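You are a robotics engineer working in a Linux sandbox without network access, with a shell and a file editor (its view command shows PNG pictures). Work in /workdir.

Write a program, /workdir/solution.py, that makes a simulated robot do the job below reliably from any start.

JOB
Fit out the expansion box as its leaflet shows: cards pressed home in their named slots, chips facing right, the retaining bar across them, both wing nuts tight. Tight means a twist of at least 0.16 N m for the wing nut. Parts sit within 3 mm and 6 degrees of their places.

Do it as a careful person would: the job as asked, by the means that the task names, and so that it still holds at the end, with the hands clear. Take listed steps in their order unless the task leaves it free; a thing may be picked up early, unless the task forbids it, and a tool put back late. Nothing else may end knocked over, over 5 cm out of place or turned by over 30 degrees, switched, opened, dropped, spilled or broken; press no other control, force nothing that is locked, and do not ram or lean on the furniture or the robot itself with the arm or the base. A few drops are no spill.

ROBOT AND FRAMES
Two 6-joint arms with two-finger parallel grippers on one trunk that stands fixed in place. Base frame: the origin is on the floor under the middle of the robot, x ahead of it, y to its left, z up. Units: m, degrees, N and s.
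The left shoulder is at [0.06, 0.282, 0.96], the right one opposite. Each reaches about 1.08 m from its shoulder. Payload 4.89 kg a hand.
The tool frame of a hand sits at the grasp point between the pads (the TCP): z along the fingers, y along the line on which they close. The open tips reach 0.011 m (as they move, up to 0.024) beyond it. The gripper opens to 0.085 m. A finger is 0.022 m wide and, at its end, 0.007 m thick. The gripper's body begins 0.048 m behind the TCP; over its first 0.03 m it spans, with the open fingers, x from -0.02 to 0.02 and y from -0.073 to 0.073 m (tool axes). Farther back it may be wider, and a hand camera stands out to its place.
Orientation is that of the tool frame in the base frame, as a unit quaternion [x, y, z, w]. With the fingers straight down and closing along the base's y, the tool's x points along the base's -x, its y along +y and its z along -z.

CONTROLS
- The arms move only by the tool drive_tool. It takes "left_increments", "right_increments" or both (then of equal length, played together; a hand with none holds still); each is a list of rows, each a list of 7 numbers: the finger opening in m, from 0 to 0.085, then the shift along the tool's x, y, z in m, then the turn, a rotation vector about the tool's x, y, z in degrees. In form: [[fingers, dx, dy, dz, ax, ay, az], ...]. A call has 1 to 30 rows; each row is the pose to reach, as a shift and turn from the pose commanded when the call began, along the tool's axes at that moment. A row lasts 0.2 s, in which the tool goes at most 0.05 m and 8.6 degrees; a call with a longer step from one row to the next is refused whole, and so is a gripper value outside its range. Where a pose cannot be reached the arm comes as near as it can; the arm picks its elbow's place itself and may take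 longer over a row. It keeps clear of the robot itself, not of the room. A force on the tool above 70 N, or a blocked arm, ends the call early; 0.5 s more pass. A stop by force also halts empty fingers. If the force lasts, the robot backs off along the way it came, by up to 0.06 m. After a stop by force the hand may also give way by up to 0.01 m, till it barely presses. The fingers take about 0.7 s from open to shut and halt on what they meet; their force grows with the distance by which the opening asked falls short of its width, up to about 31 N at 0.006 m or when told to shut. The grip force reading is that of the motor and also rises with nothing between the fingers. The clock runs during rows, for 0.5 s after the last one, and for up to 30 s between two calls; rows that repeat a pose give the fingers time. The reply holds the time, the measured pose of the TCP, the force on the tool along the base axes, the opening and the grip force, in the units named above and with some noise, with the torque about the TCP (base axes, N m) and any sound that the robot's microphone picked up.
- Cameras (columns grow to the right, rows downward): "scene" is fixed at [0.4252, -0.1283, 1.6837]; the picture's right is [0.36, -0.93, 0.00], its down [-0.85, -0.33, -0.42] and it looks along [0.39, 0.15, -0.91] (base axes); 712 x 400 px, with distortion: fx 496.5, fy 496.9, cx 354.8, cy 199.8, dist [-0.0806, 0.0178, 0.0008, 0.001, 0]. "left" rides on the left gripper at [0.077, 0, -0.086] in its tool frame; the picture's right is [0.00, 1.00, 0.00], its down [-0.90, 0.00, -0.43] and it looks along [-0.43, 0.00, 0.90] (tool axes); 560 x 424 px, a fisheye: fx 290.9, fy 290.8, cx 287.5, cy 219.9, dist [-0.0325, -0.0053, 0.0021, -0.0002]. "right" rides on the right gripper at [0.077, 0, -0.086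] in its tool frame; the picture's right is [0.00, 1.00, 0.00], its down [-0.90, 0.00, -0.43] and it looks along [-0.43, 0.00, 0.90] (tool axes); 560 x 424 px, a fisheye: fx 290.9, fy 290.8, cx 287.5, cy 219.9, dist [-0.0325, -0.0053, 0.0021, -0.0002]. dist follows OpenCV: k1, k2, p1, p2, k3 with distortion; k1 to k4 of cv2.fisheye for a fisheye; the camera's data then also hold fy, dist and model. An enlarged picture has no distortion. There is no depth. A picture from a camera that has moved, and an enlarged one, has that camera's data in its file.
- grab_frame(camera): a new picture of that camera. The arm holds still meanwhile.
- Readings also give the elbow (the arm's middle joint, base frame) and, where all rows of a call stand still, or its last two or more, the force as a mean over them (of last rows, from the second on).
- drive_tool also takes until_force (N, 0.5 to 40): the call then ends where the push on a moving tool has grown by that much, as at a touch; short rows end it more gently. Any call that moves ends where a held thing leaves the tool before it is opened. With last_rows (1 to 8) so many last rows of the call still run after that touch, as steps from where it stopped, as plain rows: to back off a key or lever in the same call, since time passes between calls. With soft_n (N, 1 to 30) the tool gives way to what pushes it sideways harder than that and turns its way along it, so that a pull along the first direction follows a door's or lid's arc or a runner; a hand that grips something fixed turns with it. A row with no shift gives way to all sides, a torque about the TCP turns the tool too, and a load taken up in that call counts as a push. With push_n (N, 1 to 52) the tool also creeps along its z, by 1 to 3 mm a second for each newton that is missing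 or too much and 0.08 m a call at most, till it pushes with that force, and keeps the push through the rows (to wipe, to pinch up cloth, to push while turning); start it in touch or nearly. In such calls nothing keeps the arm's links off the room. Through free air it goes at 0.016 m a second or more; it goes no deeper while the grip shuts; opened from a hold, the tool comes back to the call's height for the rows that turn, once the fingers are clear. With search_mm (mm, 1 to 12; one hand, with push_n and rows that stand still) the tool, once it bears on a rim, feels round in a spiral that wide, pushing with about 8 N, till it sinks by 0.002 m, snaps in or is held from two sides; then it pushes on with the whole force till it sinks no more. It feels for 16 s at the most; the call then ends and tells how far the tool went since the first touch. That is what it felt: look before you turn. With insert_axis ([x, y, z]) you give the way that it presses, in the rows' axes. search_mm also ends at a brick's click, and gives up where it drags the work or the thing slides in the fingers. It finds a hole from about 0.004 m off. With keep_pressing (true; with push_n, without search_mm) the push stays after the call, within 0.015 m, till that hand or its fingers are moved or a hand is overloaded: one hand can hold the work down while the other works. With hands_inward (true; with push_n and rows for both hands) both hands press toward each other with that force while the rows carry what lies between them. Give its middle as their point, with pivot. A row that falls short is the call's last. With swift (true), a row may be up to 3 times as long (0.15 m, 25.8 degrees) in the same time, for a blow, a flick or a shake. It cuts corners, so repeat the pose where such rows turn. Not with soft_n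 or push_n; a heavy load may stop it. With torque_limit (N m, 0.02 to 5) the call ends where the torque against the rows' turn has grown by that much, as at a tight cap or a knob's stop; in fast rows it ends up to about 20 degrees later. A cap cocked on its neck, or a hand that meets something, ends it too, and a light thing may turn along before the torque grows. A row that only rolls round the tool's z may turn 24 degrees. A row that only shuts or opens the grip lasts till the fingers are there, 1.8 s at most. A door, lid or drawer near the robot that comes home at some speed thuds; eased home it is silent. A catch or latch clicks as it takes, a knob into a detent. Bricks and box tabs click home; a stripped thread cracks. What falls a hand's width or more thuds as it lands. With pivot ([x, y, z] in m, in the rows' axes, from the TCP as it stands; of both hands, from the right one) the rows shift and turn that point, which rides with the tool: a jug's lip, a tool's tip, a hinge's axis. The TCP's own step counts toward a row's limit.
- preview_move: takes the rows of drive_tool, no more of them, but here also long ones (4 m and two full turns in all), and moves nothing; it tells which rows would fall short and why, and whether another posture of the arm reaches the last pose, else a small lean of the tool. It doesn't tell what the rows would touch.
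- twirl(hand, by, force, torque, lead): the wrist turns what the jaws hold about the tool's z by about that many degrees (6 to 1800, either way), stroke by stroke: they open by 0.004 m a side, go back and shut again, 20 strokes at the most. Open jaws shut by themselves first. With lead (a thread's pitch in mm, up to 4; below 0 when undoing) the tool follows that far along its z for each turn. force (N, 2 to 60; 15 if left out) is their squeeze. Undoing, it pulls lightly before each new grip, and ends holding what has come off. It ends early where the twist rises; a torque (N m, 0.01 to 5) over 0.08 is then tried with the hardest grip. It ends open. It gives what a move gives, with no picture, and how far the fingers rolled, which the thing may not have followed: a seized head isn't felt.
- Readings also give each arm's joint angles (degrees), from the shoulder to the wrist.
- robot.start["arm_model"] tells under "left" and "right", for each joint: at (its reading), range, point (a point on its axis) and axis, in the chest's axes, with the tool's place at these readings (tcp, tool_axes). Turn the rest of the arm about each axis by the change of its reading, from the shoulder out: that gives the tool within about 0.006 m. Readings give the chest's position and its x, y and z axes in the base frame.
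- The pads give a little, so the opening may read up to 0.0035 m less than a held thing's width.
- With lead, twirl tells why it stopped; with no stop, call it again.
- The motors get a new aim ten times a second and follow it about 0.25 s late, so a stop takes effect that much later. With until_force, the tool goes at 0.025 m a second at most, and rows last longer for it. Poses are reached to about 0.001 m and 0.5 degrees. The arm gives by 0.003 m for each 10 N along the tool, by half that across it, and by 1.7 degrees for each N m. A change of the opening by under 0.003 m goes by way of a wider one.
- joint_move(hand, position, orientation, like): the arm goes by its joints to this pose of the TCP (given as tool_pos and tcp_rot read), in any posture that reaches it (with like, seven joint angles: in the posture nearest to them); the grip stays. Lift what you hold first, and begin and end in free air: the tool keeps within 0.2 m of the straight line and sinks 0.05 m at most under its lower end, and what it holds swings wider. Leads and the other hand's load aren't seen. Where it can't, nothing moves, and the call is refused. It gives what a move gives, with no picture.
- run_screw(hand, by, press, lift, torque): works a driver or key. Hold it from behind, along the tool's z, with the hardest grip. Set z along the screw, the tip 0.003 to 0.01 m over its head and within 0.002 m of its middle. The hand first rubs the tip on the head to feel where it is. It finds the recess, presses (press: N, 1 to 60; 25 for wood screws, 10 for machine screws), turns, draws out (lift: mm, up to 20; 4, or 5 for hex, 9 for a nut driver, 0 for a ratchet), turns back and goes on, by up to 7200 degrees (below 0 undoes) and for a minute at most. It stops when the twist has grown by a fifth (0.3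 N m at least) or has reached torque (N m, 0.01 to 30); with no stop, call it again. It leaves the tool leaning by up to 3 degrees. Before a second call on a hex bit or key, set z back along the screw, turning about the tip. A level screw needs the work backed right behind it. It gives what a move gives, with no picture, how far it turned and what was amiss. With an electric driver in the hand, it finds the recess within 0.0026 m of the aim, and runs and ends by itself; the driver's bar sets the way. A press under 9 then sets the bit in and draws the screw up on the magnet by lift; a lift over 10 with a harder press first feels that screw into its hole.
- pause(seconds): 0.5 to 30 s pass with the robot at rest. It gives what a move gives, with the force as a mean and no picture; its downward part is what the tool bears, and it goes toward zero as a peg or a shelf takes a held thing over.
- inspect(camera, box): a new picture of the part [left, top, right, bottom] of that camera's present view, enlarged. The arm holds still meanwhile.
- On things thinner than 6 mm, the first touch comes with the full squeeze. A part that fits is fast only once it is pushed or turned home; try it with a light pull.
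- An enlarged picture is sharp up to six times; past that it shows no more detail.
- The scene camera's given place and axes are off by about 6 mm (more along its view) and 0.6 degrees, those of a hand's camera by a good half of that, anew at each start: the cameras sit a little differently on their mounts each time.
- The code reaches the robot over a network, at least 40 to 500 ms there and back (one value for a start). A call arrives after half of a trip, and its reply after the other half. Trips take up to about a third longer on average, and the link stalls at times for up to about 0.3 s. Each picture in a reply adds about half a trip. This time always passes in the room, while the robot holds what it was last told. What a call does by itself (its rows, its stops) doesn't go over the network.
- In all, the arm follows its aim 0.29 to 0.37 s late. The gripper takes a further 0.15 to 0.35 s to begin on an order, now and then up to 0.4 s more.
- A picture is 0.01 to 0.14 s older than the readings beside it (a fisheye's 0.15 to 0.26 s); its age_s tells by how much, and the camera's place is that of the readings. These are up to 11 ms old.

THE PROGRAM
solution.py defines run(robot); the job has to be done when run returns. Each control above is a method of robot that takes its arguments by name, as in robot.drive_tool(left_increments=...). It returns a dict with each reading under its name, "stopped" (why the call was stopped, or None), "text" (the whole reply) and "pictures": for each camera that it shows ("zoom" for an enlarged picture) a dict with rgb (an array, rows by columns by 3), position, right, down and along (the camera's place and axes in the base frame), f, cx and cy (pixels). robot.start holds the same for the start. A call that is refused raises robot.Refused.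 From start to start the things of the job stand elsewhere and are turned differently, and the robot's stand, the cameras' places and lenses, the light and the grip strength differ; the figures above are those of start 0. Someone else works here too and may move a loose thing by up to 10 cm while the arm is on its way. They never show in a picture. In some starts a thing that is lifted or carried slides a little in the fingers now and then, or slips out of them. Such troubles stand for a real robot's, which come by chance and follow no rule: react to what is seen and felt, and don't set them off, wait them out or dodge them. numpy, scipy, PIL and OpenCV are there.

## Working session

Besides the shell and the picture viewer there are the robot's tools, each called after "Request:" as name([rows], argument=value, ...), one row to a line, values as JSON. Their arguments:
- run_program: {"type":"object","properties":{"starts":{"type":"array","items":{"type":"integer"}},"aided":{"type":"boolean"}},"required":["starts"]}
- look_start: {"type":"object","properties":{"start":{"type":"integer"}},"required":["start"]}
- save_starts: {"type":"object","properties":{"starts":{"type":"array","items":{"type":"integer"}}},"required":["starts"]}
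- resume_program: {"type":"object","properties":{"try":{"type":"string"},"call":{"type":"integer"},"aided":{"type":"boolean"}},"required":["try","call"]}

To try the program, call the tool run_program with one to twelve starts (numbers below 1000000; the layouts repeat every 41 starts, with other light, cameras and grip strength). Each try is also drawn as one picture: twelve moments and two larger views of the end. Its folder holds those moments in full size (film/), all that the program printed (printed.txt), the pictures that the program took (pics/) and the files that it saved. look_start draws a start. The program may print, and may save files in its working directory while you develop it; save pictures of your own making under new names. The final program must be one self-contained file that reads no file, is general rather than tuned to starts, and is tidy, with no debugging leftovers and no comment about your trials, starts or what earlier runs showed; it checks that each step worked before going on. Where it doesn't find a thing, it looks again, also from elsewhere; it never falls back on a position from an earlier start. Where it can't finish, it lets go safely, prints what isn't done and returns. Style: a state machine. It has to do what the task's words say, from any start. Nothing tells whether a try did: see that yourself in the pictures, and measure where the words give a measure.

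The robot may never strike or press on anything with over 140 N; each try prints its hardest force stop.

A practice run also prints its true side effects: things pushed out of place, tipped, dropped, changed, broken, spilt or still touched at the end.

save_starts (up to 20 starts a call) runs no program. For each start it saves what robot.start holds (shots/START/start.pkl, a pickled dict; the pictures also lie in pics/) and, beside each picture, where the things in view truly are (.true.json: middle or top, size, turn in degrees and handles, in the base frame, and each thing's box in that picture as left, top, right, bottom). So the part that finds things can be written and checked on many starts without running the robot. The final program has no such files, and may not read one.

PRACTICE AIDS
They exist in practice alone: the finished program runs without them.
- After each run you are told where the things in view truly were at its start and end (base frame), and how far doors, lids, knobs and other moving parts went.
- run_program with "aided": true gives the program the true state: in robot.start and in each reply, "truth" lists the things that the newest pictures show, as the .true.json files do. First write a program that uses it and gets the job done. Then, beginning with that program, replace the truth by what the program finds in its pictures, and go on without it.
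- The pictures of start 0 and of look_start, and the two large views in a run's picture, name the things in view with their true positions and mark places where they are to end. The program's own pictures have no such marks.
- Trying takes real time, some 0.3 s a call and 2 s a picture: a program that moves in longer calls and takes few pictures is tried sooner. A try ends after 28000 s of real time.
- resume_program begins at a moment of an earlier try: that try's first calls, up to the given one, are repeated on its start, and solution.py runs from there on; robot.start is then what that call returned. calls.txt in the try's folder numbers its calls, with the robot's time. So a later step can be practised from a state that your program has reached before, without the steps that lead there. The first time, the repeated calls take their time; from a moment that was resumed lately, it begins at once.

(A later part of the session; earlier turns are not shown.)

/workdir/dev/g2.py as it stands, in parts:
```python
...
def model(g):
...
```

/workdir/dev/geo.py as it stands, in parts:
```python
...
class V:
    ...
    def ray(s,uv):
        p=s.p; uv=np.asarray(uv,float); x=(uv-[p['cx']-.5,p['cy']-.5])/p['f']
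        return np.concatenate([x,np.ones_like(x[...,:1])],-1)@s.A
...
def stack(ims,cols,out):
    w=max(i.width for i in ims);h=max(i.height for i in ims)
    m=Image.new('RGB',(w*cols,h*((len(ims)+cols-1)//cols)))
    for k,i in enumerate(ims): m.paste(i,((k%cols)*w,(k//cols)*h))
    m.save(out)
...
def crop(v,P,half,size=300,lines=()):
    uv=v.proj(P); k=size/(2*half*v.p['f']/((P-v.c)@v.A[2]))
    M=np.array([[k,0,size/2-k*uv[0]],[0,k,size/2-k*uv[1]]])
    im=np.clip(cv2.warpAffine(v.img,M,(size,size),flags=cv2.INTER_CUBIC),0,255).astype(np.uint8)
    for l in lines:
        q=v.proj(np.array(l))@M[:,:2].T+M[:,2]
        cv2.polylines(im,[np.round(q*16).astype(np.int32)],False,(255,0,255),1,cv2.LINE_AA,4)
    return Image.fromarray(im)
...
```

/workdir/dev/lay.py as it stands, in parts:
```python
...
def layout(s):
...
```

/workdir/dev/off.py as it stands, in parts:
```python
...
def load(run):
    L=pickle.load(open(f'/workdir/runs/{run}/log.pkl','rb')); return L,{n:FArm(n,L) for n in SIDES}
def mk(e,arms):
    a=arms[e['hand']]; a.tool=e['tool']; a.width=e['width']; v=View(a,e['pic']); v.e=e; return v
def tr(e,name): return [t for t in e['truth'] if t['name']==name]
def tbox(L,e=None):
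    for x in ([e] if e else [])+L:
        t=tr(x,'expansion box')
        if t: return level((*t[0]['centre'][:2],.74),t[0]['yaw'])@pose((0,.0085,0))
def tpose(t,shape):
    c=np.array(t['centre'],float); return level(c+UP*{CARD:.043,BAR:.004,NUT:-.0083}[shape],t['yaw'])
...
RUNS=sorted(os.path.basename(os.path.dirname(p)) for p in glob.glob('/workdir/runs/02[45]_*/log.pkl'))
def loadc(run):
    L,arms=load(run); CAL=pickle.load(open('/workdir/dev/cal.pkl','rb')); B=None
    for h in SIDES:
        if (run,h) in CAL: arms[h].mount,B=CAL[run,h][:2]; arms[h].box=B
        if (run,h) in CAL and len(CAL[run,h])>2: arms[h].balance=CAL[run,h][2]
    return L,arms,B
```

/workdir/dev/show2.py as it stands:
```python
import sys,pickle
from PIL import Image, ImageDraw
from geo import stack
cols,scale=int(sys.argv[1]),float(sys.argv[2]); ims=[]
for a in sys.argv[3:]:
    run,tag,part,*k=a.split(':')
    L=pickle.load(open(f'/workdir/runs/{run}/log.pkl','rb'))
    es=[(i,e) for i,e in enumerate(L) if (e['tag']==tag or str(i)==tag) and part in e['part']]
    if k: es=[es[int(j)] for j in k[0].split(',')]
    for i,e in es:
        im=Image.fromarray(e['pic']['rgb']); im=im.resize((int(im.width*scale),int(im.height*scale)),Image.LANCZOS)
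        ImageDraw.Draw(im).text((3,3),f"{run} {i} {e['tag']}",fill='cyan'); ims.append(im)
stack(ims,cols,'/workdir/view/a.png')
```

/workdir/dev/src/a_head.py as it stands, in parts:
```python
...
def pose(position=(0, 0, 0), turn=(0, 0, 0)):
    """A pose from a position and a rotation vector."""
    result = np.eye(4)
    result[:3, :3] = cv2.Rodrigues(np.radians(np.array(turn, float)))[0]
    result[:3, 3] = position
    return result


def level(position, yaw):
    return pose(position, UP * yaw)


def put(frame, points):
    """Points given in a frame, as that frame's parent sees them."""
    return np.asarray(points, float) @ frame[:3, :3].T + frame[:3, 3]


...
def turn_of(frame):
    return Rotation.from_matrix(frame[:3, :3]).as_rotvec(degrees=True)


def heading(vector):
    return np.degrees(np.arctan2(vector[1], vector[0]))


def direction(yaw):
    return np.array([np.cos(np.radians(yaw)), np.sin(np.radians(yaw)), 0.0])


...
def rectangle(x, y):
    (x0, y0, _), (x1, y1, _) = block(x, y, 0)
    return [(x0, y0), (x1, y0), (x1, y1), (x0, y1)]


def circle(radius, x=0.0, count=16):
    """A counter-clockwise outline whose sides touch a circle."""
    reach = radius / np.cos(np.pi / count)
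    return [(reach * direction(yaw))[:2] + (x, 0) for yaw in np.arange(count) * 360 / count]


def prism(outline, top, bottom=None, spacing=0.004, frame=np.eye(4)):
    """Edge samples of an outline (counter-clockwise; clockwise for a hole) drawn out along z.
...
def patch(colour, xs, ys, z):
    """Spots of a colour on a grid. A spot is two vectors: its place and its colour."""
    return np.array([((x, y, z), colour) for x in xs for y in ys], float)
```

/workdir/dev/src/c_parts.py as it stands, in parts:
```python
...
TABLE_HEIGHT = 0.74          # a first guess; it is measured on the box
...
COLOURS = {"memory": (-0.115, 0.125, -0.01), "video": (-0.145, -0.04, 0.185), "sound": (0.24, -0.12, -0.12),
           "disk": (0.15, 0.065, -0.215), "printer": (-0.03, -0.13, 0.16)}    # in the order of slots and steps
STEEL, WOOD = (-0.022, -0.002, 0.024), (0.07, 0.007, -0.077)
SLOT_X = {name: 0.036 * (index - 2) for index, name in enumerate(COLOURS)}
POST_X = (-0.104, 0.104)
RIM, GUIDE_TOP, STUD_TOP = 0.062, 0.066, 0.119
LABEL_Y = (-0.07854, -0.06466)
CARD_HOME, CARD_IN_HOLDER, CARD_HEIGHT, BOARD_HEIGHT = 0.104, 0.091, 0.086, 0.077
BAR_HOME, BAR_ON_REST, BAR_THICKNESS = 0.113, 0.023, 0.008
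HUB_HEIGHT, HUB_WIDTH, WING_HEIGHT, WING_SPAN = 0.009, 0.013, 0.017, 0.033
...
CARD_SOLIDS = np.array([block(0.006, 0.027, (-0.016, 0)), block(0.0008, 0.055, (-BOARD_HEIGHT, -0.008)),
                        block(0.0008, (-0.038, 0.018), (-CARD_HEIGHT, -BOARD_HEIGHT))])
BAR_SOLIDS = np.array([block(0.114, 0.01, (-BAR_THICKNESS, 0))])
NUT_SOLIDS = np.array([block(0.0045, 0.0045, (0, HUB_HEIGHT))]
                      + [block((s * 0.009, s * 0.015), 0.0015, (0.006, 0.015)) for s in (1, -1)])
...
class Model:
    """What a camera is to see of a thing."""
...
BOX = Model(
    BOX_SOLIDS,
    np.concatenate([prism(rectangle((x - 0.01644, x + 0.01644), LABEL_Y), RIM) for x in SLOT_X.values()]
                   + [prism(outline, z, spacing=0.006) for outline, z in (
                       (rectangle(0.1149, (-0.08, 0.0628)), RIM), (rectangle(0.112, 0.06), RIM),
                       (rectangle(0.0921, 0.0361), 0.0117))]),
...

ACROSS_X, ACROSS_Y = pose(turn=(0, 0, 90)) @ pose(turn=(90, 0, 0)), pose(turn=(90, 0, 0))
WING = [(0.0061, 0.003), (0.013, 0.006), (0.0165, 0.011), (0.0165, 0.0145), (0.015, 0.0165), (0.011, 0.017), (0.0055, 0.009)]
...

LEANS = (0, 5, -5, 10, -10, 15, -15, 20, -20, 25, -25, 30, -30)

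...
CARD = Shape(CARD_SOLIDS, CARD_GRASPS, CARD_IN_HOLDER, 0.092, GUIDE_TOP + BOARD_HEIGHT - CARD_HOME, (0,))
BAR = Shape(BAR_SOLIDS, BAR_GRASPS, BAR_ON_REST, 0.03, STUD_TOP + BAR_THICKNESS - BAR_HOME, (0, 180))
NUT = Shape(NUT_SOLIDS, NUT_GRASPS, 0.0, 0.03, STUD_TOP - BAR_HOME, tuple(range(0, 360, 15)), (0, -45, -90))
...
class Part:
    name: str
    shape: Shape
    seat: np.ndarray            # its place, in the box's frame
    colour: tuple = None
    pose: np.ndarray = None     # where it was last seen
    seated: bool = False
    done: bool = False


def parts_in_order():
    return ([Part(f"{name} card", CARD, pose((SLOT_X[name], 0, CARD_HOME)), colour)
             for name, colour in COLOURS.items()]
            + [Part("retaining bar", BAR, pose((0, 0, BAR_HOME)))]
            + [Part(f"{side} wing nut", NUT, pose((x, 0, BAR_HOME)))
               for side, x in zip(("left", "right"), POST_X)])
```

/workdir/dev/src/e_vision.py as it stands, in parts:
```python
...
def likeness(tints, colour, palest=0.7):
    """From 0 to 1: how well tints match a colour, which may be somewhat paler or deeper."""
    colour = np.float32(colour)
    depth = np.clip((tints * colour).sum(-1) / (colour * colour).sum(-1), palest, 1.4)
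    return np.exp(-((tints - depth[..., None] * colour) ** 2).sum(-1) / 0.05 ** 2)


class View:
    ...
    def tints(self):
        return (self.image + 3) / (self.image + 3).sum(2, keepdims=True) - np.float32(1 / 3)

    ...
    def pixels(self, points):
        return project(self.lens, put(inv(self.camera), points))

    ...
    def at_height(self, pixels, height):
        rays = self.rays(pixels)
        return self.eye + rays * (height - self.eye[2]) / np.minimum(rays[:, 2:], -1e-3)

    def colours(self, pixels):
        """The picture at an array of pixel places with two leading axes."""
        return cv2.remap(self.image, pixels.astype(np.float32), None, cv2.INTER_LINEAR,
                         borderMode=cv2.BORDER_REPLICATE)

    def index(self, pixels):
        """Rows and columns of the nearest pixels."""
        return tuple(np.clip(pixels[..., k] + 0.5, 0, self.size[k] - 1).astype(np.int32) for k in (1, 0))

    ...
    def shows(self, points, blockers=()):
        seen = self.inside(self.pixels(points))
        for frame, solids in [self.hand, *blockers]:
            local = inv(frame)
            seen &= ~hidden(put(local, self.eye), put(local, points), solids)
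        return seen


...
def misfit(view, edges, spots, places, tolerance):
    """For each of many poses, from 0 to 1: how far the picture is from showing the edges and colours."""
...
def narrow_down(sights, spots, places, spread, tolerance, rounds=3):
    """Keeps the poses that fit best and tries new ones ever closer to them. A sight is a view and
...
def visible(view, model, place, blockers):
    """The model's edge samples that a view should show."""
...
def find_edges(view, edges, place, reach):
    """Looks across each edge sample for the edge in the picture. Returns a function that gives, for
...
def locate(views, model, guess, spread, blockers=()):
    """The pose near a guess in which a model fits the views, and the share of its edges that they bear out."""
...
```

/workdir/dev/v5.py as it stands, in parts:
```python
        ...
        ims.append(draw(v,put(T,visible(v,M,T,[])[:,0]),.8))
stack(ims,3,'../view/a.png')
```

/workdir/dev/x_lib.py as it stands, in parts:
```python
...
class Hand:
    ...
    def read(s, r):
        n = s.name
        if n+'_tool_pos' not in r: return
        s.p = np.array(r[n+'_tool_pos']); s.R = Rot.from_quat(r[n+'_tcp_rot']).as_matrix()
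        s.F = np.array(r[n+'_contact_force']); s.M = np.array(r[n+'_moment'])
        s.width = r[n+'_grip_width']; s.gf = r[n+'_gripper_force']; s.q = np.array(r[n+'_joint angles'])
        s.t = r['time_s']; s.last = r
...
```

View /workdir/view/a.png

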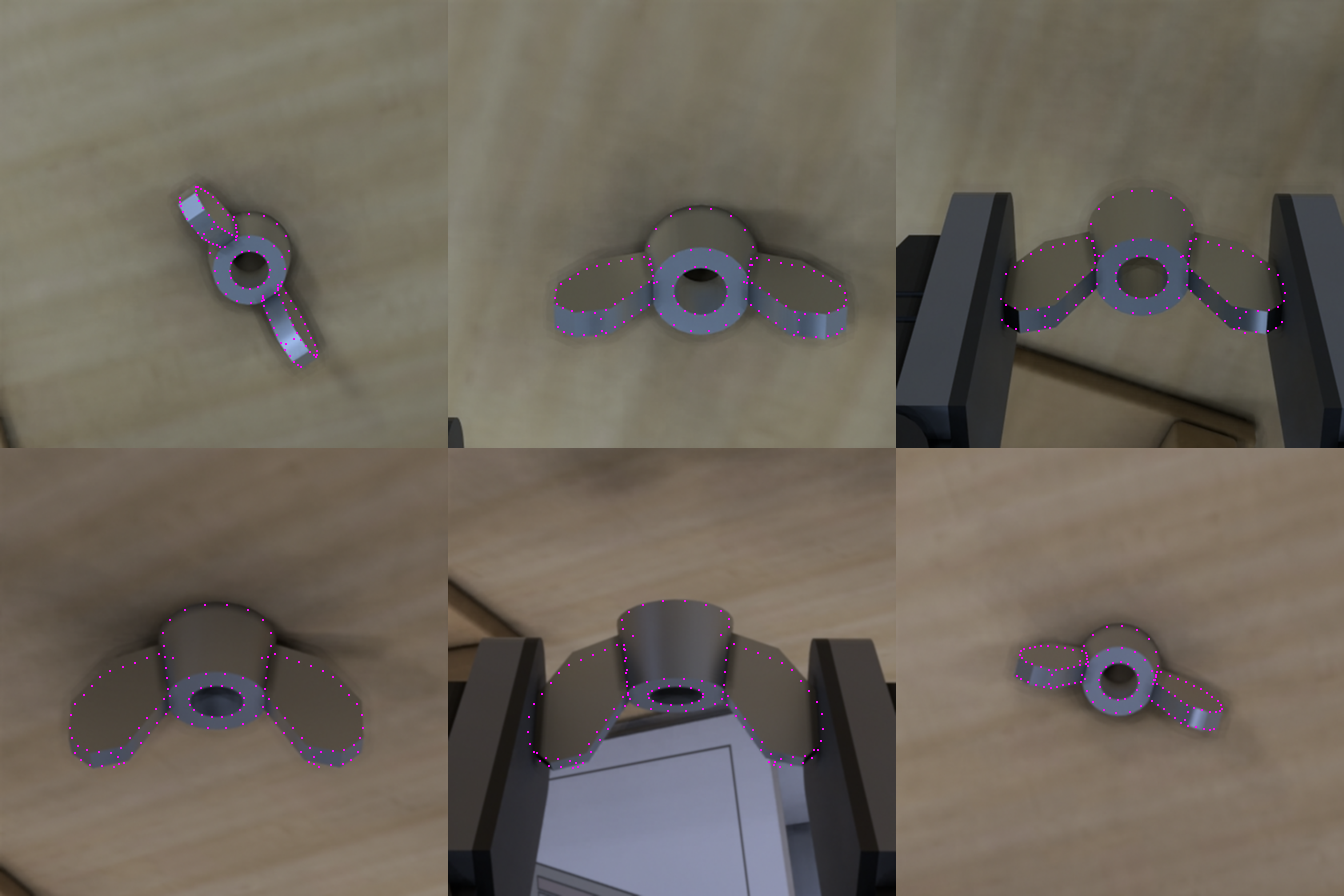

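```bash
cd /workdir/dev; cat > shp.py <<'E'
from off import *
from scipy.optimize import least_squares
from scipy.sparse import lil_matrix
kind=sys.argv[1]
def nut(p):
    p=p/1000; W=p[3:17].reshape(-1,2); t=p[17]
    return np.concatenate([prism(circle(p[0]), HUB_HEIGHT), prism(circle(p[1]), HUB_HEIGHT), prism(circle(p[2]), 0)]+[prism(W,t,-t,0.0015,level((0,0,0),y)@ACROSS_Y) for y in (0,180)])
def card(p):
    p=p/1000
    return np.concatenate([prism(rectangle(p[0],p[1]), p[2], p[3]), prism(rectangle(p[4], (p[5], p[6])), p[7], -p[7], frame=ACROSS_X)])
def bar(p):
    p=p/1000
    return np.concatenate([prism(rectangle(p[0],p[1]),0,-p[2])]+[prism(circle(p[3],x)[::-1],0) for x in (-p[4],p[4])])
f,p,shape,word,tags={'nut':(nut,np.r_[5.5,3.2,6.5,6.2,2.2,12.2,4.6,16.5,10.5,16.5,14.5,15,16.5,11,17,5.5,9,1.5],NUT,'nut',('part','near','held')),
 'card':(card,np.r_[5.8,26.8,-.5,-15.5,55,-77,-8,.8],CARD,'card',('face','part')),'bar':(bar,np.r_[114,10,8,3.75,104.],BAR,'bar',('near','part'))}[kind]
S=[]
for run in RUNS[3:]:
    L,arms,B=loadc(run)
    for e in L:
        if e['tag'] in tags and word in e['part']:
            v=mk(e,arms); ts=tr(e,'wing nut' if shape is NUT else e['part'])
            if not ts: continue
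            t=min(ts,key=lambda t:norm(v.pixels(np.array([t['centre']]))[0]-v.size/2))
            if t['tilt']>3: continue
            S.append([v,tpose(t,shape)])
S=S[::len(S)//24+1]; print(len(S))
sp=np.array((.002,.002,.001,2 if kind=='card' else .5,2 if kind=='card' else .5,2))
for it in range(3):
    M=Model(shape.solids,f(p),np.zeros((0,2,3))); G=[]
    for s in S:
        v,g=s[:2]; T,sh=locate([v],M,g,sp); E=visible(v,M,T,[])
        if sh<.4: continue
        mask=np.array([np.flatnonzero((M.edges==x).all((1,2)))[0] for x in E]); G.append((v,T,E,mask,find_edges(v,E,T,.0007),g))
    p0=p.copy(); J=np.array([(f(p0+1e-6*u)[:,0]-f(p0)[:,0])/1e-6 for u in np.eye(len(p))]); E0=f(p0)[:,0]
    def err(x):
        P=E0+np.tensordot(x[:len(p)],J,1); r=[x[:len(p)]*.1]
        for k,(v,T,E,mask,gauge,g) in enumerate(G):
            E[:,0]=P[mask]; o=x[len(p)+6*k:][:6]; X=T@pose(o[:3]/1000,o[3:]); d=inv(g)@X
            r+=[gauge(X)*1000,np.r_[d[:3,3],turn_of(d)]/sp*.3]
        return np.concatenate(r)
    x=least_squares(err,np.zeros(len(p)+6*len(G)),loss='cauchy',f_scale=.15,max_nfev=8).x; p=p0+x[:len(p)]
    print(len(G),p.round(2),np.median(np.abs(err(x))),flush=True)
E
python3 shp.py nut & python3 shp.py card; wait; python3 shp.py bar
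```

```text
23
23 [  5.8   26.73  -0.49 -15.81  55.09 -75.63  -8.19   0.81] 0.06666886954636428
20
20 [ 5.74  3.06  6.85  6.29  1.79 12.09  4.05 16.51 10.17 16.45 14.73 14.63 16.84 10.74 16.62  5.32  8.97  1.6 ] 0.04870350434539522
23 [  5.81  26.7   -0.3  -15.65  55.14 -75.11  -8.03   0.81] 0.07178311148034106
20 [ 5.75  3.06  6.97  6.28  1.76 12.04  4.   16.51 10.01 16.47 15.   14.16 17.09 10.2  16.21  5.34  8.81  1.6 ] 0.02663706649669072
23 [  5.8   26.67  -0.28 -15.48  55.15 -73.83  -7.93   0.81] 0.06780842733833918
20 [ 5.75  3.06  7.    6.31  1.76 12.04  3.99 16.51  9.97 16.47 15.03 14.06 17.03 10.04 16.04  5.32  8.69  1.6 ] 0.01970885486755418
12
12 [114.08  10.06   7.6    3.86 104.09] 0.05153251535121879
12 [114.06  10.05   7.7    3.87 104.07] 0.048272516356967304
12 [114.08  10.06   7.68   3.87 104.08] 0.0489630427041909
```

```bash
cd /workdir/dev; cat lay.py; ls ../shots | wc -l; python3 - <<'E'
import json,glob,collections
names=collections.Counter()
for p in glob.glob('/workdir/shots/*/pics/*scene*.true.json'):
    d=json.load(open(p)); d=d['things'] if isinstance(d,dict) else d
    for t in d: names[(t['name'],tuple(t['size']))]+=1
for k,v in sorted(names.items()): print(k,v)
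print(d[0])
E
python3 show2.py 4 .6 025_start9:tall::1 025_start9:area: 025_start9:search: 025_start12:tall::1 025_start12:area: 025_start12:search: 024_start7:tall::1 024_start7:area: 024_start7:search:
```

```text
import json,pickle,numpy as np,os
def layout(s):
    th={}
    for c in ['scene','left','right']:
        for t in json.load(open(f'/workdir/shots/{s}/pics/000_{c}.true.json'))['things']:
            th[(t['name'],tuple(t['centre']))]=t
    T={}
    for k,t in sorted(th.items()): T.setdefault(t['name'],[]).append(t)
    b=T['expansion box'][0]; a=np.radians(b['yaw']); b['origin']=np.array(b['centre'][:2])+0.0085*np.array([-np.sin(a),np.cos(a)])
    return T
def start(s): return pickle.load(open(f'/workdir/shots/{s}/start.pkl','rb'))
40
('bar rest', (0.05, 0.16, 0.015)) 34
('card holder', (0.2, 0.09, 0.024)) 38
('disk card', (0.012, 0.11, 0.086)) 40
('expansion box', (0.23, 0.143, 0.119)) 40
('expansion box leaflet', (0.42, 0.105, 0.298)) 17
('folded club t-shirt', (0.215, 0.244, 0.021)) 4
('gate plate', (0.108, 0.03, 0.006)) 9
('memory card', (0.012, 0.11, 0.086)) 40
('microswitch', (0.018, 0.036, 0.01)) 34
('parts rest', (0.124, 0.08, 0.019)) 5
('printer card', (0.012, 0.11, 0.086)) 40
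('retaining bar', (0.228, 0.02, 0.008)) 40
('sound card', (0.012, 0.11, 0.086)) 40
('stick shaft', (0.018, 0.018, 0.08)) 9
('video card', (0.012, 0.11, 0.086)) 40
('wing nut', (0.033, 0.013, 0.017)) 80
{'name': 'expansion box', 'centre': [0.67, -0.079, 0.8], 'size': [0.23, 0.143, 0.119], 'yaw': -89.0, 'tilt': 0, 'foot_top_z': [0.74, 0.859], 'box': [271, 139, 394, 243]}
```

View /workdir/view/a.png

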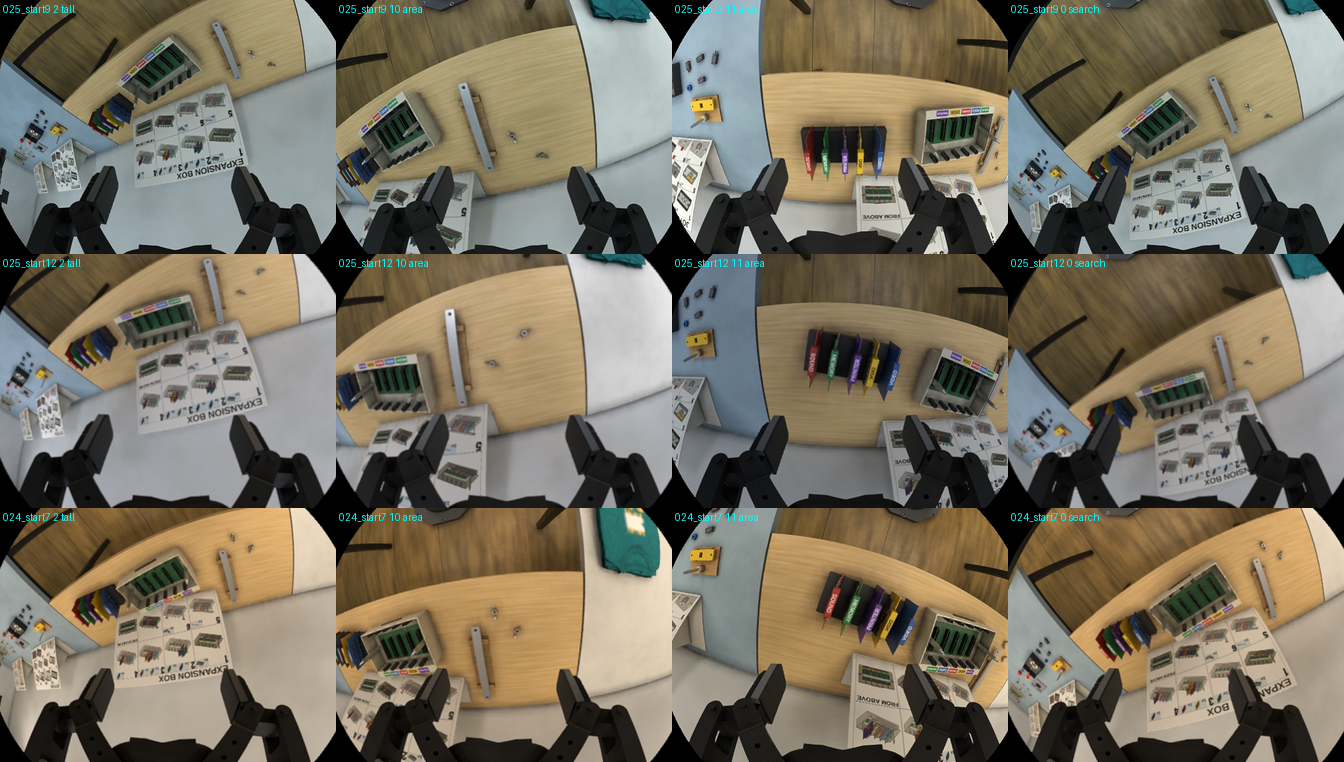

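```bash
cd /workdir/dev; cat v1.py; python3 - <<'E'
from lay import *
for s in range(40):
    T=layout(s); b=T['expansion box'][0]
    if 'expansion box leaflet' not in T: continue
    l=T['expansion box leaflet'][0]; a=np.radians(l['yaw']+90); R=np.array([[np.cos(a),np.sin(a)],[-np.sin(a),np.cos(a)]]); c=np.array(l['centre'][:2])
    f=lambda t:(R@(np.array(t['centre'][:2])-c)).round(2)
    print(s,l['centre'],l['yaw'],'box',f(b),'nuts',[f(t) for t in T['wing nut']],'bar',f(T['retaining bar'][0]),'holder',[f(t) for t in T.get('card holder',[])])
E
```

```text
from off import *
def col(v,P): return np.median(v.colours(v.pixels(np.array(P))[None])[0],0)
def ch(c): return f"{c[0]/c.sum():.2f},{c[2]/c.sum():.2f},{c.mean():3.0f}"
for run in RUNS:
    L,arms=load(run); B=tbox(L)
    for hand in SIDES:
        es=[e for e in L if e['tag']=='cal' and e['hand']==hand]
        if not es: continue
        v=mk(es[0],arms)
        cream=col(v,put(B,[(s*x,-.07,RIM) for s in(1,-1) for x in(.098,.102,.106)])); k=cream.mean()/cream
        out=[run[4:],hand[0],cream.astype(int),'wood',ch(col(v,put(B,[(x,y,0) for x in(-.14,.14) for y in(-.02,0,.02)]+[(0,-.1,0)]))*k)]
        for n,c in COLOURS.items():
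            P=put(B,[(SLOT_X[n]+x,y,RIM) for x in np.linspace(-.014,.014,15) for y in np.linspace(-.076,-.067,8)])
            C=v.colours(v.pixels(P)[None])[0]*k; sat=np.ptp(C,axis=1); out+=[n[0],ch(C[sat>np.percentile(sat,70)].mean(0))]
        print(*out)
        if hand=='right':
            out=['      cards']
            for n in COLOURS:
                e=[e for e in L if e['tag']=='part' and n in e['part']][0]; v=mk(e,arms); T=tpose(tr(e,n+' card')[0],CARD)
                P=put(T,[(x,y,0) for x in np.linspace(-.004,.004,9) for y in np.linspace(-.024,.024,20)])
                C=v.colours(v.pixels(P)[None])[0]*k; sat=np.ptp(C,axis=1); out+=[n[0],ch(C[sat>np.percentile(sat,70)].mean(0))]
            e=[e for e in L if e['tag']=='near' and 'bar' in e['part']][0]; v=mk(e,arms); T=tpose(tr(e,'retaining bar')[0],BAR)
            print(*out,'bar',ch(col(v,put(T,[(x,0,0) for x in np.linspace(-.09,.09,11)]))*k))
2 [0.931, 0.0, 0.889] -90.0 box [-0.16  0.  ] nuts [array([-0.16,  0.29]), array([-0.11,  0.42])] bar [-0.21  0.19] holder [array([-0.14, -0.27])]
3 [0.968, -0.065, 0.889] -90.0 box [-0.17  0.05] nuts [array([-0.19,  0.41]), array([0.01, 0.29])] bar [-0.19  0.24] holder [array([-0.17, -0.24])]
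5 [0.94, 0.04, 0.889] -89.0 box [-0.23  0.03] nuts [array([-0.23,  0.38]), array([-0.14,  0.4 ])] bar [-0.17  0.25] holder [array([-0.15, -0.25])]
7 [0.903, 0.013, 0.889] -93.0 box [-0.17  0.04] nuts [array([-0.24,  0.31]), array([-0.19,  0.36])] bar [-0.1   0.27] holder [array([-0.17, -0.22])]
9 [0.984, -0.153, 0.889] -93.0 box [-0.22  0.04] nuts [array([-0.13,  0.33]), array([-0.06,  0.39])] bar [-0.17  0.26] holder [array([-0.15, -0.25])]
12 [1.041, -0.066, 0.889] -89.0 box [-0.18 -0.01] nuts [array([-0.2 ,  0.33]), array([-0.15,  0.25])] bar [-0.18  0.18] holder [array([-0.23, -0.3 ])]
13 [0.638, 0.616, 0.889] -47.0 box [-0.2   0.06] nuts [array([-0.22,  0.34]), array([-0.17,  0.35])] bar [-0.22  0.2 ] holder [array([-0.2, -0.2])]
14 [0.918, -0.132, 0.889] -92.0 box [-0.2   0.11] nuts [array([-0.24,  0.49]), array([0.01, 0.4 ])] bar [-0.17  0.31] holder [array([-0.19, -0.17])]
18 [0.94, 0.043, 0.889] -90.0 box [-0.21  0.04] nuts [array([-0.2 ,  0.37]), array([-0.08,  0.4 ])] bar [-0.18  0.24] holder [array([-0.23, -0.29])]
20 [0.877, -0.225, 0.889] -93.0 box [-0.2   0.15] nuts [array([-0.2 ,  0.49]), array([-0.05,  0.41])] bar [-0.16  0.34] holder [array([-0.18, -0.16])]
21 [0.938, -0.045, 0.889] -89.0 box [-0.2  -0.01] nuts [array([-0.29,  0.31]), array([-0.14,  0.28])] bar [-0.2   0.18] holder [array([-0.21, -0.26])]
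22 [0.643, 0.604, 0.889] -48.0 box [-0.19  0.01] nuts [array([-0.21,  0.37]), array([-0.08,  0.32])] bar [-0.21  0.21] holder [array([-0.2 , -0.26])]
26 [0.892, -0.049, 0.889] -93.0 box [-0.17  0.03] nuts [array([-0.25,  0.33]), array([-0.16,  0.42])] bar [-0.04  0.27] holder [array([-0.14, -0.23])]
28 [0.546, -0.709, 0.889] -134.0 box [-0.19  0.07] nuts [array([-0.28,  0.36]), array([-0.11,  0.38])] bar [-0.2   0.27] holder [array([-0.24, -0.22])]
29 [0.936, 0.103, 0.889] -89.0 box [-0.19 -0.02] nuts [array([-0.24,  0.28]), array([-0.15,  0.27])] bar [-0.17  0.16] holder [array([-0.17, -0.27])]
31 [1.008, 0.064, 0.889] -91.0 box [-0.21  0.08] nuts [array([-0.19,  0.36]), array([-0.15,  0.39])] bar [-0.15  0.29] holder [array([-0.16, -0.26])]
37 [0.984, 0.064, 0.889] -89.0 box [-0.21  0.04] nuts [array([-0.21,  0.35]), array([-0.02,  0.38])] bar [-0.18  0.22] holder [array([-0.2 , -0.22])]
```

```bash
cd /workdir/dev; cat > v6.py <<'E'
from off import *
from lay import layout
ims=[]
for run,s in (('025_start9',9),('025_start12',12),('024_start7',7)):
    L,arms,B=loadc(run); l=layout(s)['expansion box leaflet'][0]
    F=level((*l['centre'][:2],.74),l['yaw'])
    xs,ys=np.meshgrid(np.arange(-.75,.55,.001),np.arange(.2,-.45,-.001))
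    P=put(F,np.stack([xs,ys,0*xs],-1).reshape(-1,3)); acc=np.zeros((*xs.shape,3))
    for k,e in enumerate([e for e in L if e['tag']=='area']):
        v=mk(e,arms); im=v.colours(v.pixels(P).reshape(*xs.shape,2)); m=(xs<-.1) if k==0 else (xs>=-.1); acc[m]=im[m]
    im=Image.fromarray(np.clip(acc,0,255).astype(np.uint8)); d=ImageDraw.Draw(im); d.rectangle([750-210,200-52,750+210,200+52],outline='red')
    for y in range(0,650,50): d.text((0,y),f'{.2-y/1000:.2f}',fill='cyan')
    ims.append(im.resize((975,488)))
stack(ims,1,'../view/a.png')
E
python3 v6.py
```

```text
(no output)
```

View /workdir/view/a.png

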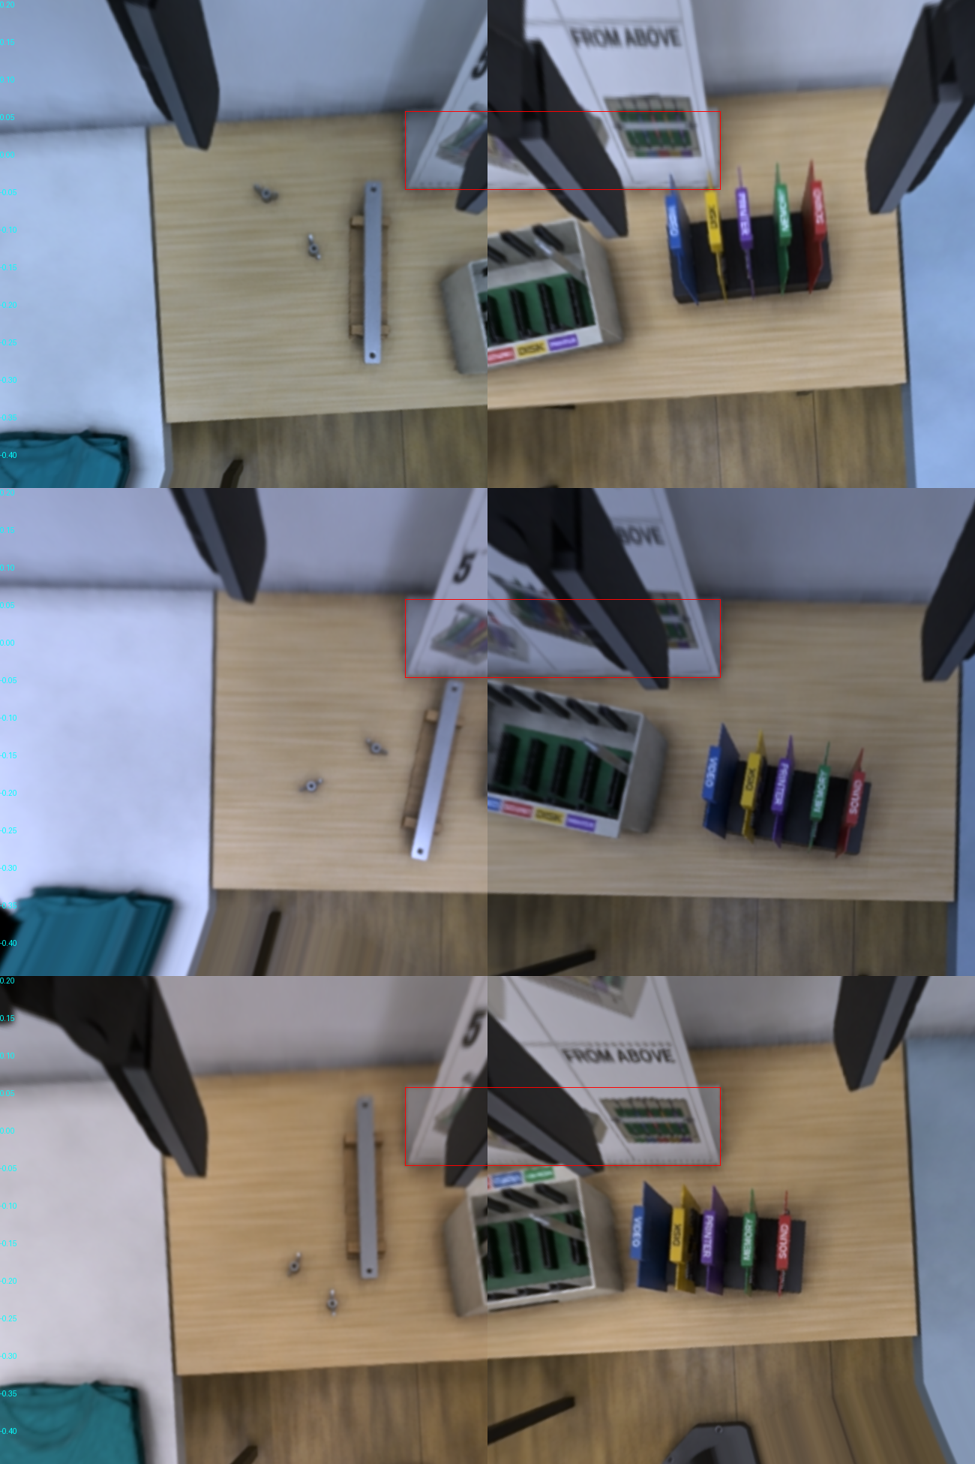

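```bash
cd /workdir/dev; python3 - <<'E'
p='src/c_parts.py'; s=open(p).read()
a=s.index('ACROSS_X, ACROSS_Y'); b=s.index('LEANS = (')
s=s[:a]+'''CARD_PLANE, WING_PLANE = pose(turn=(0, 0, 90)) @ pose(turn=(90, 0, 0)), pose(turn=(90, 0, 0))
CARD_EDGES = np.concatenate(
    [prism(rectangle(0.0058, 0.0267), -0.0003, -0.0155),
     prism(rectangle(0.0551, (-BOARD_HEIGHT, -0.008)), 0.0008, -0.0008, frame=CARD_PLANE)]
    + [prism(rectangle(0.0008, 0.0551), -0.008, -BOARD_HEIGHT, 0.0004)[::1][
        lambda_:0] for lambda_ in ()])
BAR_MODEL = Model(
    BAR_SOLIDS,
    np.concatenate([prism(rectangle(0.114, 0.01), 0, -0.0077, 0.005)]
                   + [prism(circle(0.00385, x)[::-1], 0) for x in POST_X]),
    patch(STEEL, np.linspace(-0.094, 0.094, 9), (-0.006, 0.006), 0))
WING = [(0.0063, 0.0018), (0.012, 0.004), (0.0165, 0.01), (0.0165, 0.015), (0.014, 0.017), (0.01, 0.016),
        (0.0053, 0.0087)]
NUT_MODEL = Model(
    NUT_SOLIDS,
    np.concatenate([prism(circle(0.00575), HUB_HEIGHT), prism(circle(0.00306), HUB_HEIGHT), prism(circle(0.007), 0)]
                   + [prism(WING, 0.0016, -0.0016, 0.0015, level((0, 0, 0), yaw) @ WING_PLANE) for yaw in (0, 180)]),
    np.zeros((0, 2, 3)))


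def card_model(colour):
    return Model(CARD_SOLIDS, CARD_EDGES, np.concatenate(
        [patch(colour, (-0.0045, 0.0045), np.linspace(-0.024, 0.024, 7), 0),
         patch(colour, (0,), (-0.05, -0.04, 0.04, 0.05), -0.008)]))


'''+s[b:]
s=s.replace('''
    + [prism(rectangle(0.0008, 0.0551), -0.008, -BOARD_HEIGHT, 0.0004)[::1][
        lambda_:0] for lambda_ in ()])''',')')
s=s.replace('''    colour: tuple = None
''','''    model: Model
''')
s=s.replace('pose((SLOT_X[name], 0, CARD_HOME)), colour)','pose((SLOT_X[name], 0, CARD_HOME)), card_model(colour))')
s=s.replace('BAR, pose((0, 0, BAR_HOME)))]','BAR, pose((0, 0, BAR_HOME)), BAR_MODEL)]')
s=s.replace('NUT, pose((x, 0, BAR_HOME)))','NUT, pose((x, 0, BAR_HOME)), NUT_MODEL)')
open(p,'w').write(s)
E
cat > src/f_find.py <<'E'


# --------------------------------------------------------------------------------- finding things

def places_at(points, yaws, rest=np.eye(4)):
    """A pose, turned by each of the yaws and set at each of the points."""
    places = np.tile([level((0, 0, 0), yaw) @ rest for yaw in yaws], (len(points), 1, 1, 1))
    places[:, :, :3, 3] += np.reshape(points, (-1, 1, 3))
    return places.reshape(-1, 4, 4)


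def seeds(view, colour, height, spacing, blockers=()):
    """Points at a height, spaced on a grid, where the view shows a colour."""
    rows, columns = np.nonzero(likeness(view.tints, colour, 0.6) > 0.55)
    points = view.at_height(np.c_[columns, rows], height)
    points = points[norm(points - view.eye, axis=1) < 0.9]
    points = points[np.unique(np.round(points[:, :2] / spacing) @ (1, 10000), return_index=True)[1]]
    return points[view.shows(points, blockers)] if len(points) else points


def hunt(view, model, places, spread, count=3):
    """Of many poses, the few that fit best and lie apart, each refined. Returns (misfit, pose), best first."""
    tolerance = 1.5 * spread[0]
    if len(model.spots):
        places = places[np.argsort(misfit(view, (), model.spots, places, tolerance))[:6000]]
    costs = misfit(view, model.edges[::len(model.edges) // 110 + 1], model.spots, places, tolerance)
    found = []
    while len(found) < count and len(places):
        near = norm(places[:, :3, 3] - places[costs.argmin(), :3, 3], axis=1) < 0.02
        best, fits = narrow_down([(view, model.edges)], model.spots, places[near], spread, tolerance)
        found.append((fits[0], best[0]))
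        places, costs = places[~near], costs[~near]
    return sorted(found, key=lambda option: option[0])


def hunt_box(view):
    points = seeds(view, COLOURS["sound"], TABLE_HEIGHT + RIM, 0.006)
    places = places_at(points, range(0, 360, 5), pose((0, -np.mean(LABEL_Y), -RIM)))
    return hunt(view, BOX, places, (0.004, 0.004, 0.004, 0, 0, 3))


def triangulate(views):
    """Points in space for the corners that the first view shares with the others."""
    greys = [cv2.cvtColor(view.lens["rgb"], cv2.COLOR_RGB2GRAY) for view in views]
    tracks = [cv2.goodFeaturesToTrack(greys[0], 2000, 0.005, 4)[:, 0]]
    rough = views[0].eye + 0.45 * views[0].rays(tracks[0])
    for view, grey in zip(views[1:], greys[1:]):
        tracks.append(cv2.calcOpticalFlowPyrLK(greys[0], grey, tracks[0], np.float32(view.pixels(rough)),
                                               winSize=(13, 13), maxLevel=2, flags=cv2.OPTFLOW_USE_INITIAL_FLOW)[0])
    rays = [view.rays(track) for view, track in zip(views, tracks)]
    across = [np.eye(3) - ray[:, :, None] * ray[:, None] for ray in rays]
    points = (inv(sum(across) + 1e-9 * np.eye(3)) @ sum(a @ view.eye for a, view in zip(across, views))[..., None])[..., 0]
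    misses = np.max([norm(view.pixels(points) - track, axis=1) for view, track in zip(views, tracks)], axis=0)
    return points[(misses < 0.7) & views[0].shows(points)]


def find_leaflet(views, box):
    """The leaflet's pose (origin under its middle, z up, y away from the robot), its half width, and
    its top edge (how far back, how high); None if the views show no board that stands up."""
    points = triangulate(views) - box[:3, 3]
    points = points[(norm(points[:, :2], axis=1) < 0.48) & (points[:, 2] > 0.04) & (points[:, 2] < 0.5)]
    if len(points) < 40:
        return None
    trios = points[np.random.default_rng(0).integers(len(points), size=(3, 1000))]
    normals = np.cross(trios[1] - trios[0], trios[2] - trios[0])
    normals /= norm(normals, axis=1, keepdims=True) + 1e-12
    near = (np.abs(((points[:, None] - trios[0]) * normals).sum(2)) < 0.008) & (np.abs(normals[:, 2]) < 0.7) \
        & (norm(normals, axis=1) > 0.5)
    board = points[near[:, near.sum(0).argmax()]]
    if len(board) < 40 or np.ptp(board[:, 2]) < 0.1:
        return None
    normal = np.linalg.svd(board - board.mean(0), full_matrices=False)[2][2]
    frame = level((0, 0, 0), heading(normal * np.sign(normal @ direction(heading(box[:3, 3])))) - 90)
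    x, y, z = put(inv(frame), board).T
    slope, foot = np.polyfit(z, y, 1)
    left, right = np.sort(x)[[1, -2]]
    top = np.sort(z)[-2] + 0.012
    return pose(box[:3, 3]) @ frame @ pose(((left + right) / 2, foot, 0)), (right - left) / 2 + 0.015, slope * top, top
E
cat > v7.py <<'E'
from off import *
from lay import layout
for run in RUNS:
    L,arms=load(run); B=tbox(L); s=int(run.split('start')[1])
    for e in L[:4]:
        v=mk(e,arms); t=time.time(); f=hunt_box(v)
        print(run,e['tag'],[(round(float(c),2),((inv(B)@T)[:3,3]*1000).round().astype(int).tolist(),round(turn_of(inv(B)@T)[2])) for c,T in f],round(time.time()-t,1))
    vs=[mk(L[k],arms) for k in (2,1,3)]; r=find_leaflet(vs,B); l=layout(s).get('expansion box leaflet')
    if l and r: F=level((*l[0]['centre'][:2],.74),l[0]['yaw']); d=inv(F)@r[0]; print('   leaflet',d[:3,3],turn_of(d)[2],np.array(r[1:]),len(triangulate(vs)))
    else: print('   ',r and np.array(r[1:]))
E
python3 v7.py
```

```text
024_start1 search [(0.18, [-2, -4, 2], 0), (0.5, [16, -2, -1], -2), (0.61, [-20, -5, 2], 6)] 0.6
024_start1 tall [(0.17, [-2, -5, -1], 1), (0.45, [13, -6, 0], -2), (0.59, [-17, -6, 1], 6)] 0.6
024_start1 tall [(0.16, [-2, -6, 0], 1), (0.51, [15, -6, 1], -1), (0.61, [-22, -9, 5], 7)] 0.6
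024_start1 tall [(0.2, [-4, -6, 2], 1), (0.51, [13, -6, 0], -1), (0.61, [-22, -9, 1], 6)] 0.5
    [0.2101 0.0646 0.3063]
024_start7 search [(0.27, [-8, -4, -5], 0), (0.58, [11, -1, 4], -3), (0.63, [-20, -7, -4], 9)] 0.9
024_start7 tall [(0.33, [-8, -7, -3], 0), (0.52, [-19, -7, -3], 1), (0.7, [-249, 115, -5], -4)] 0.5
024_start7 tall [(0.32, [-8, -7, -4], 0), (0.56, [10, -3, 5], -3), (0.64, [-24, -7, 0], 5)] 0.5
024_start7 tall [(0.36, [-8, -8, -4], 0), (0.57, [10, -2, 6], -2), (0.71, [-288, 112, -3], 22)] 0.5
   leaflet [ 0.0054 -0.0458  0.    ] 0.6958527409645545 [0.2109 0.0636 0.3012] 541
024_start8 search [(0.74, [408, -148, -6], -84), (0.75, [311, -39, 3], 42), (0.75, [342, -208, 4], 167)] 0.5
024_start8 tall [(0.74, [346, -199, -2], 167), (0.75, [408, -127, 0], -71), (0.78, [346, -165, 0], 164)] 0.5
024_start8 tall [(0.72, [341, -195, 6], 166), (0.74, [336, -193, 3], 165), (0.74, [410, -136, 1], -75)] 0.7
024_start8 tall [(0.73, [348, -190, 0], 166), (0.74, [413, -135, -2], -76), (0.74, [344, -208, 3], 170)] 0.5
    [0.2131 0.0613 0.2991]
025_start1 search [(0.19, [-3, -5, 5], 1), (0.47, [-16, -5, 4], 2), (0.51, [17, -4, 0], -2)] 0.5
025_start1 tall [(0.19, [-3, -4, -1], 1), (0.47, [15, -4, -2], -1), (0.59, [-18, -6, -3], 6)] 0.6
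025_start1 tall [(0.18, [-1, -4, -2], 1), (0.47, [13, -5, -1], -1), (0.59, [-22, -8, 5], 6)] 0.7
025_start1 tall [(0.21, [-1, -5, -1], 0), (0.6, [15, -5, -2], -11), (0.61, [-21, -9, 2], 6)] 0.6
    [0.211  0.0661 0.3064]
025_start10 search [(0.24, [-3, -1, -3], 0), (0.59, [17, 0, -1], -5), (0.7, [72, -60, -2], -86)] 0.5
025_start10 tall [(0.21, [-3, -4, -5], -1), (0.57, [-17, 1, -1], 3), (0.69, [71, -56, -3], -89)] 0.5
025_start10 tall [(0.25, [-2, -1, -2], 0), (0.58, [11, -2, 1], -9), (0.68, [79, -57, 2], -87)] 0.5
025_start10 tall [(0.24, [-5, -3, -5], 0), (0.53, [15, 1, 1], -1), (0.69, [58, -60, -6], -83)] 0.8
    [0.2099 0.0639 0.3011]
025_start11 search [(0.19, [2, 4, -1], 1), (0.46, [-13, 2, 3], 1), (0.63, [24, 3, -4], -7)] 0.9
025_start11 tall [(0.21, [-1, 3, 1], 0), (0.47, [-15, 1, 4], 1), (0.64, [20, 9, -1], -13)] 0.9
025_start11 tall [(0.22, [2, 4, -1], 0), (0.53, [18, 4, -1], -2), (0.6, [-19, 3, 1], 6)] 0.9
025_start11 tall [(0.23, [4, 4, -4], 0), (0.47, [-13, 3, 3], 1), (0.63, [19, 1, -1], -12)] 0.6
    [0.2113 0.0632 0.305 ]
025_start12 search [(0.71, [342, 53, 0], 35), (0.71, [356, 63, -4], 35), (0.75, [354, 39, -2], 21)] 0.5
025_start12 tall [(0.72, [336, 46, -3], 32), (0.74, [344, 57, -4], 37), (0.75, [351, 58, -5], 34)] 0.6
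025_start12 tall [(0.74, [434, 64, 0], -41), (0.74, [340, 46, -1], 31), (0.76, [355, 42, -6], 23)] 0.8
025_start12 tall [(0.72, [401, -44, 5], -169), (0.75, [322, 45, -2], 83), (0.75, [426, -28, 2], -153)] 0.5
   leaflet [-0.0018 -0.058   0.    ] -0.7131660344287477 [0.2118 0.0632 0.3019] 537
025_start8 search [(0.74, [405, -164, 3], -86), (0.75, [317, -39, 5], 34), (0.75, [350, -187, 2], 168)] 0.5
025_start8 tall [(0.74, [345, -199, 1], 167), (0.74, [408, -125, -1], -69), (0.75, [336, -44, -4], 23)] 0.5
025_start8 tall [(0.72, [344, -196, 3], 166), (0.75, [411, -135, 1], -75), (0.76, [287, -115, 1], 95)] 0.5
025_start8 tall [(0.73, [349, -189, 1], 167), (0.73, [349, -189, 1], 167), (0.75, [360, -164, 1], 173)] 0.5
    [0.2122 0.0638 0.3011]
025_start9 search [(0.7, [383, -99, 4], 177), (0.72, [400, -88, -3], -177), (0.74, [331, -48, 2], 112)] 0.4
025_start9 tall [(0.34, [2, 11, -2], 1), (0.69, [-19, 13, 2], 16), (0.71, [409, -36, -5], 174)] 0.6
025_start9 tall [(0.68, [380, -89, -2], 168), (0.71, [359, -76, 1], 149), (0.72, [406, -37, -2], 171)] 0.5
025_start9 tall [(0.7, [493, 42, 0], -96), (0.71, [343, 17, 1], 79), (0.72, [407, -35, 2], 171)] 0.5
   leaflet [-0.0059 -0.0484  0.    ] 1.1566889417172932 [0.21   0.0633 0.3123] 470
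```

```bash
cd /workdir/dev; cat > v8.py <<'E'
from off import *
ims=[]
for run in RUNS[1:]:
    L,arms,B=loadc(run); v=mk(L[0],arms); out=[]
    for n,x in SLOT_X.items():
        P=put(B,[(x+a,y,RIM) for a in np.linspace(-.012,.012,7) for y in (-.074,-.069)]); t=v.tints[v.index(v.pixels(P))]
        out.append((t.mean(0)[[0,2]]*100).round().astype(int).tolist())
    P=put(B,[(s*x,-.07,RIM) for s in(1,-1) for x in(.098,.102,.106)]); c=v.tints[v.index(v.pixels(P))].mean(0)
    print(run,out,(c[[0,2]]*100).round(),misfit(v,(),BOX.spots,B[None],.006),misfit(v,BOX.edges,(),B[None],.006))
    u=v.pixels(put(B,[(0,-.02,RIM)]))[0].astype(int); ims.append(Image.fromarray(np.clip(v.image,0,255).astype(np.uint8)).crop((u[0]-80,u[1]-70,u[0]+80,u[1]+70)).resize((400,350),Image.LANCZOS))
print([(np.array(c)[[0,2]]*100).tolist() for c in COLOURS.values()])
stack(ims,3,'../view/a.png')
E
python3 v8.py
```

```text
024_start7 [[-5, -1], [-7, 9], [12, -6], [14, -18], [-1, 8]] [ 1. -1.] [0.2129] [0.3164]
024_start8 [[-7, 1], [-9, 11], [9, -3], [9, -13], [-3, 10]] [-1.  1.] [0.2237] [0.3651]
025_start1 [[-7, 0], [-8, 11], [11, -5], [11, -16], [-2, 10]] [0. 0.] [0.0489] [0.2712]
025_start10 [[-6, 0], [-8, 10], [11, -5], [11, -17], [-2, 10]] [-0.  0.] [0.1502] [0.3587]
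025_start11 [[-6, 0], [-8, 10], [12, -5], [13, -18], [-2, 9]] [ 1. -0.] [0.0488] [0.2661]
025_start12 [[-8, 3], [-9, 13], [8, -1], [7, -11], [-4, 12]] [-2.  3.] [0.4704] [0.3653]
025_start8 [[-7, 1], [-9, 11], [8, -3], [8, -13], [-3, 10]] [-1.  1.] [0.254] [0.3384]
025_start9 [[-10, 4], [-12, 15], [7, -1], [7, -12], [-6, 15]] [-4.  4.] [0.413] [0.2965]
[[-11.5, -1.0], [-14.499999999999998, 18.5], [24.0, -12.0], [15.0, -21.5], [-3.0, 16.0]]
```

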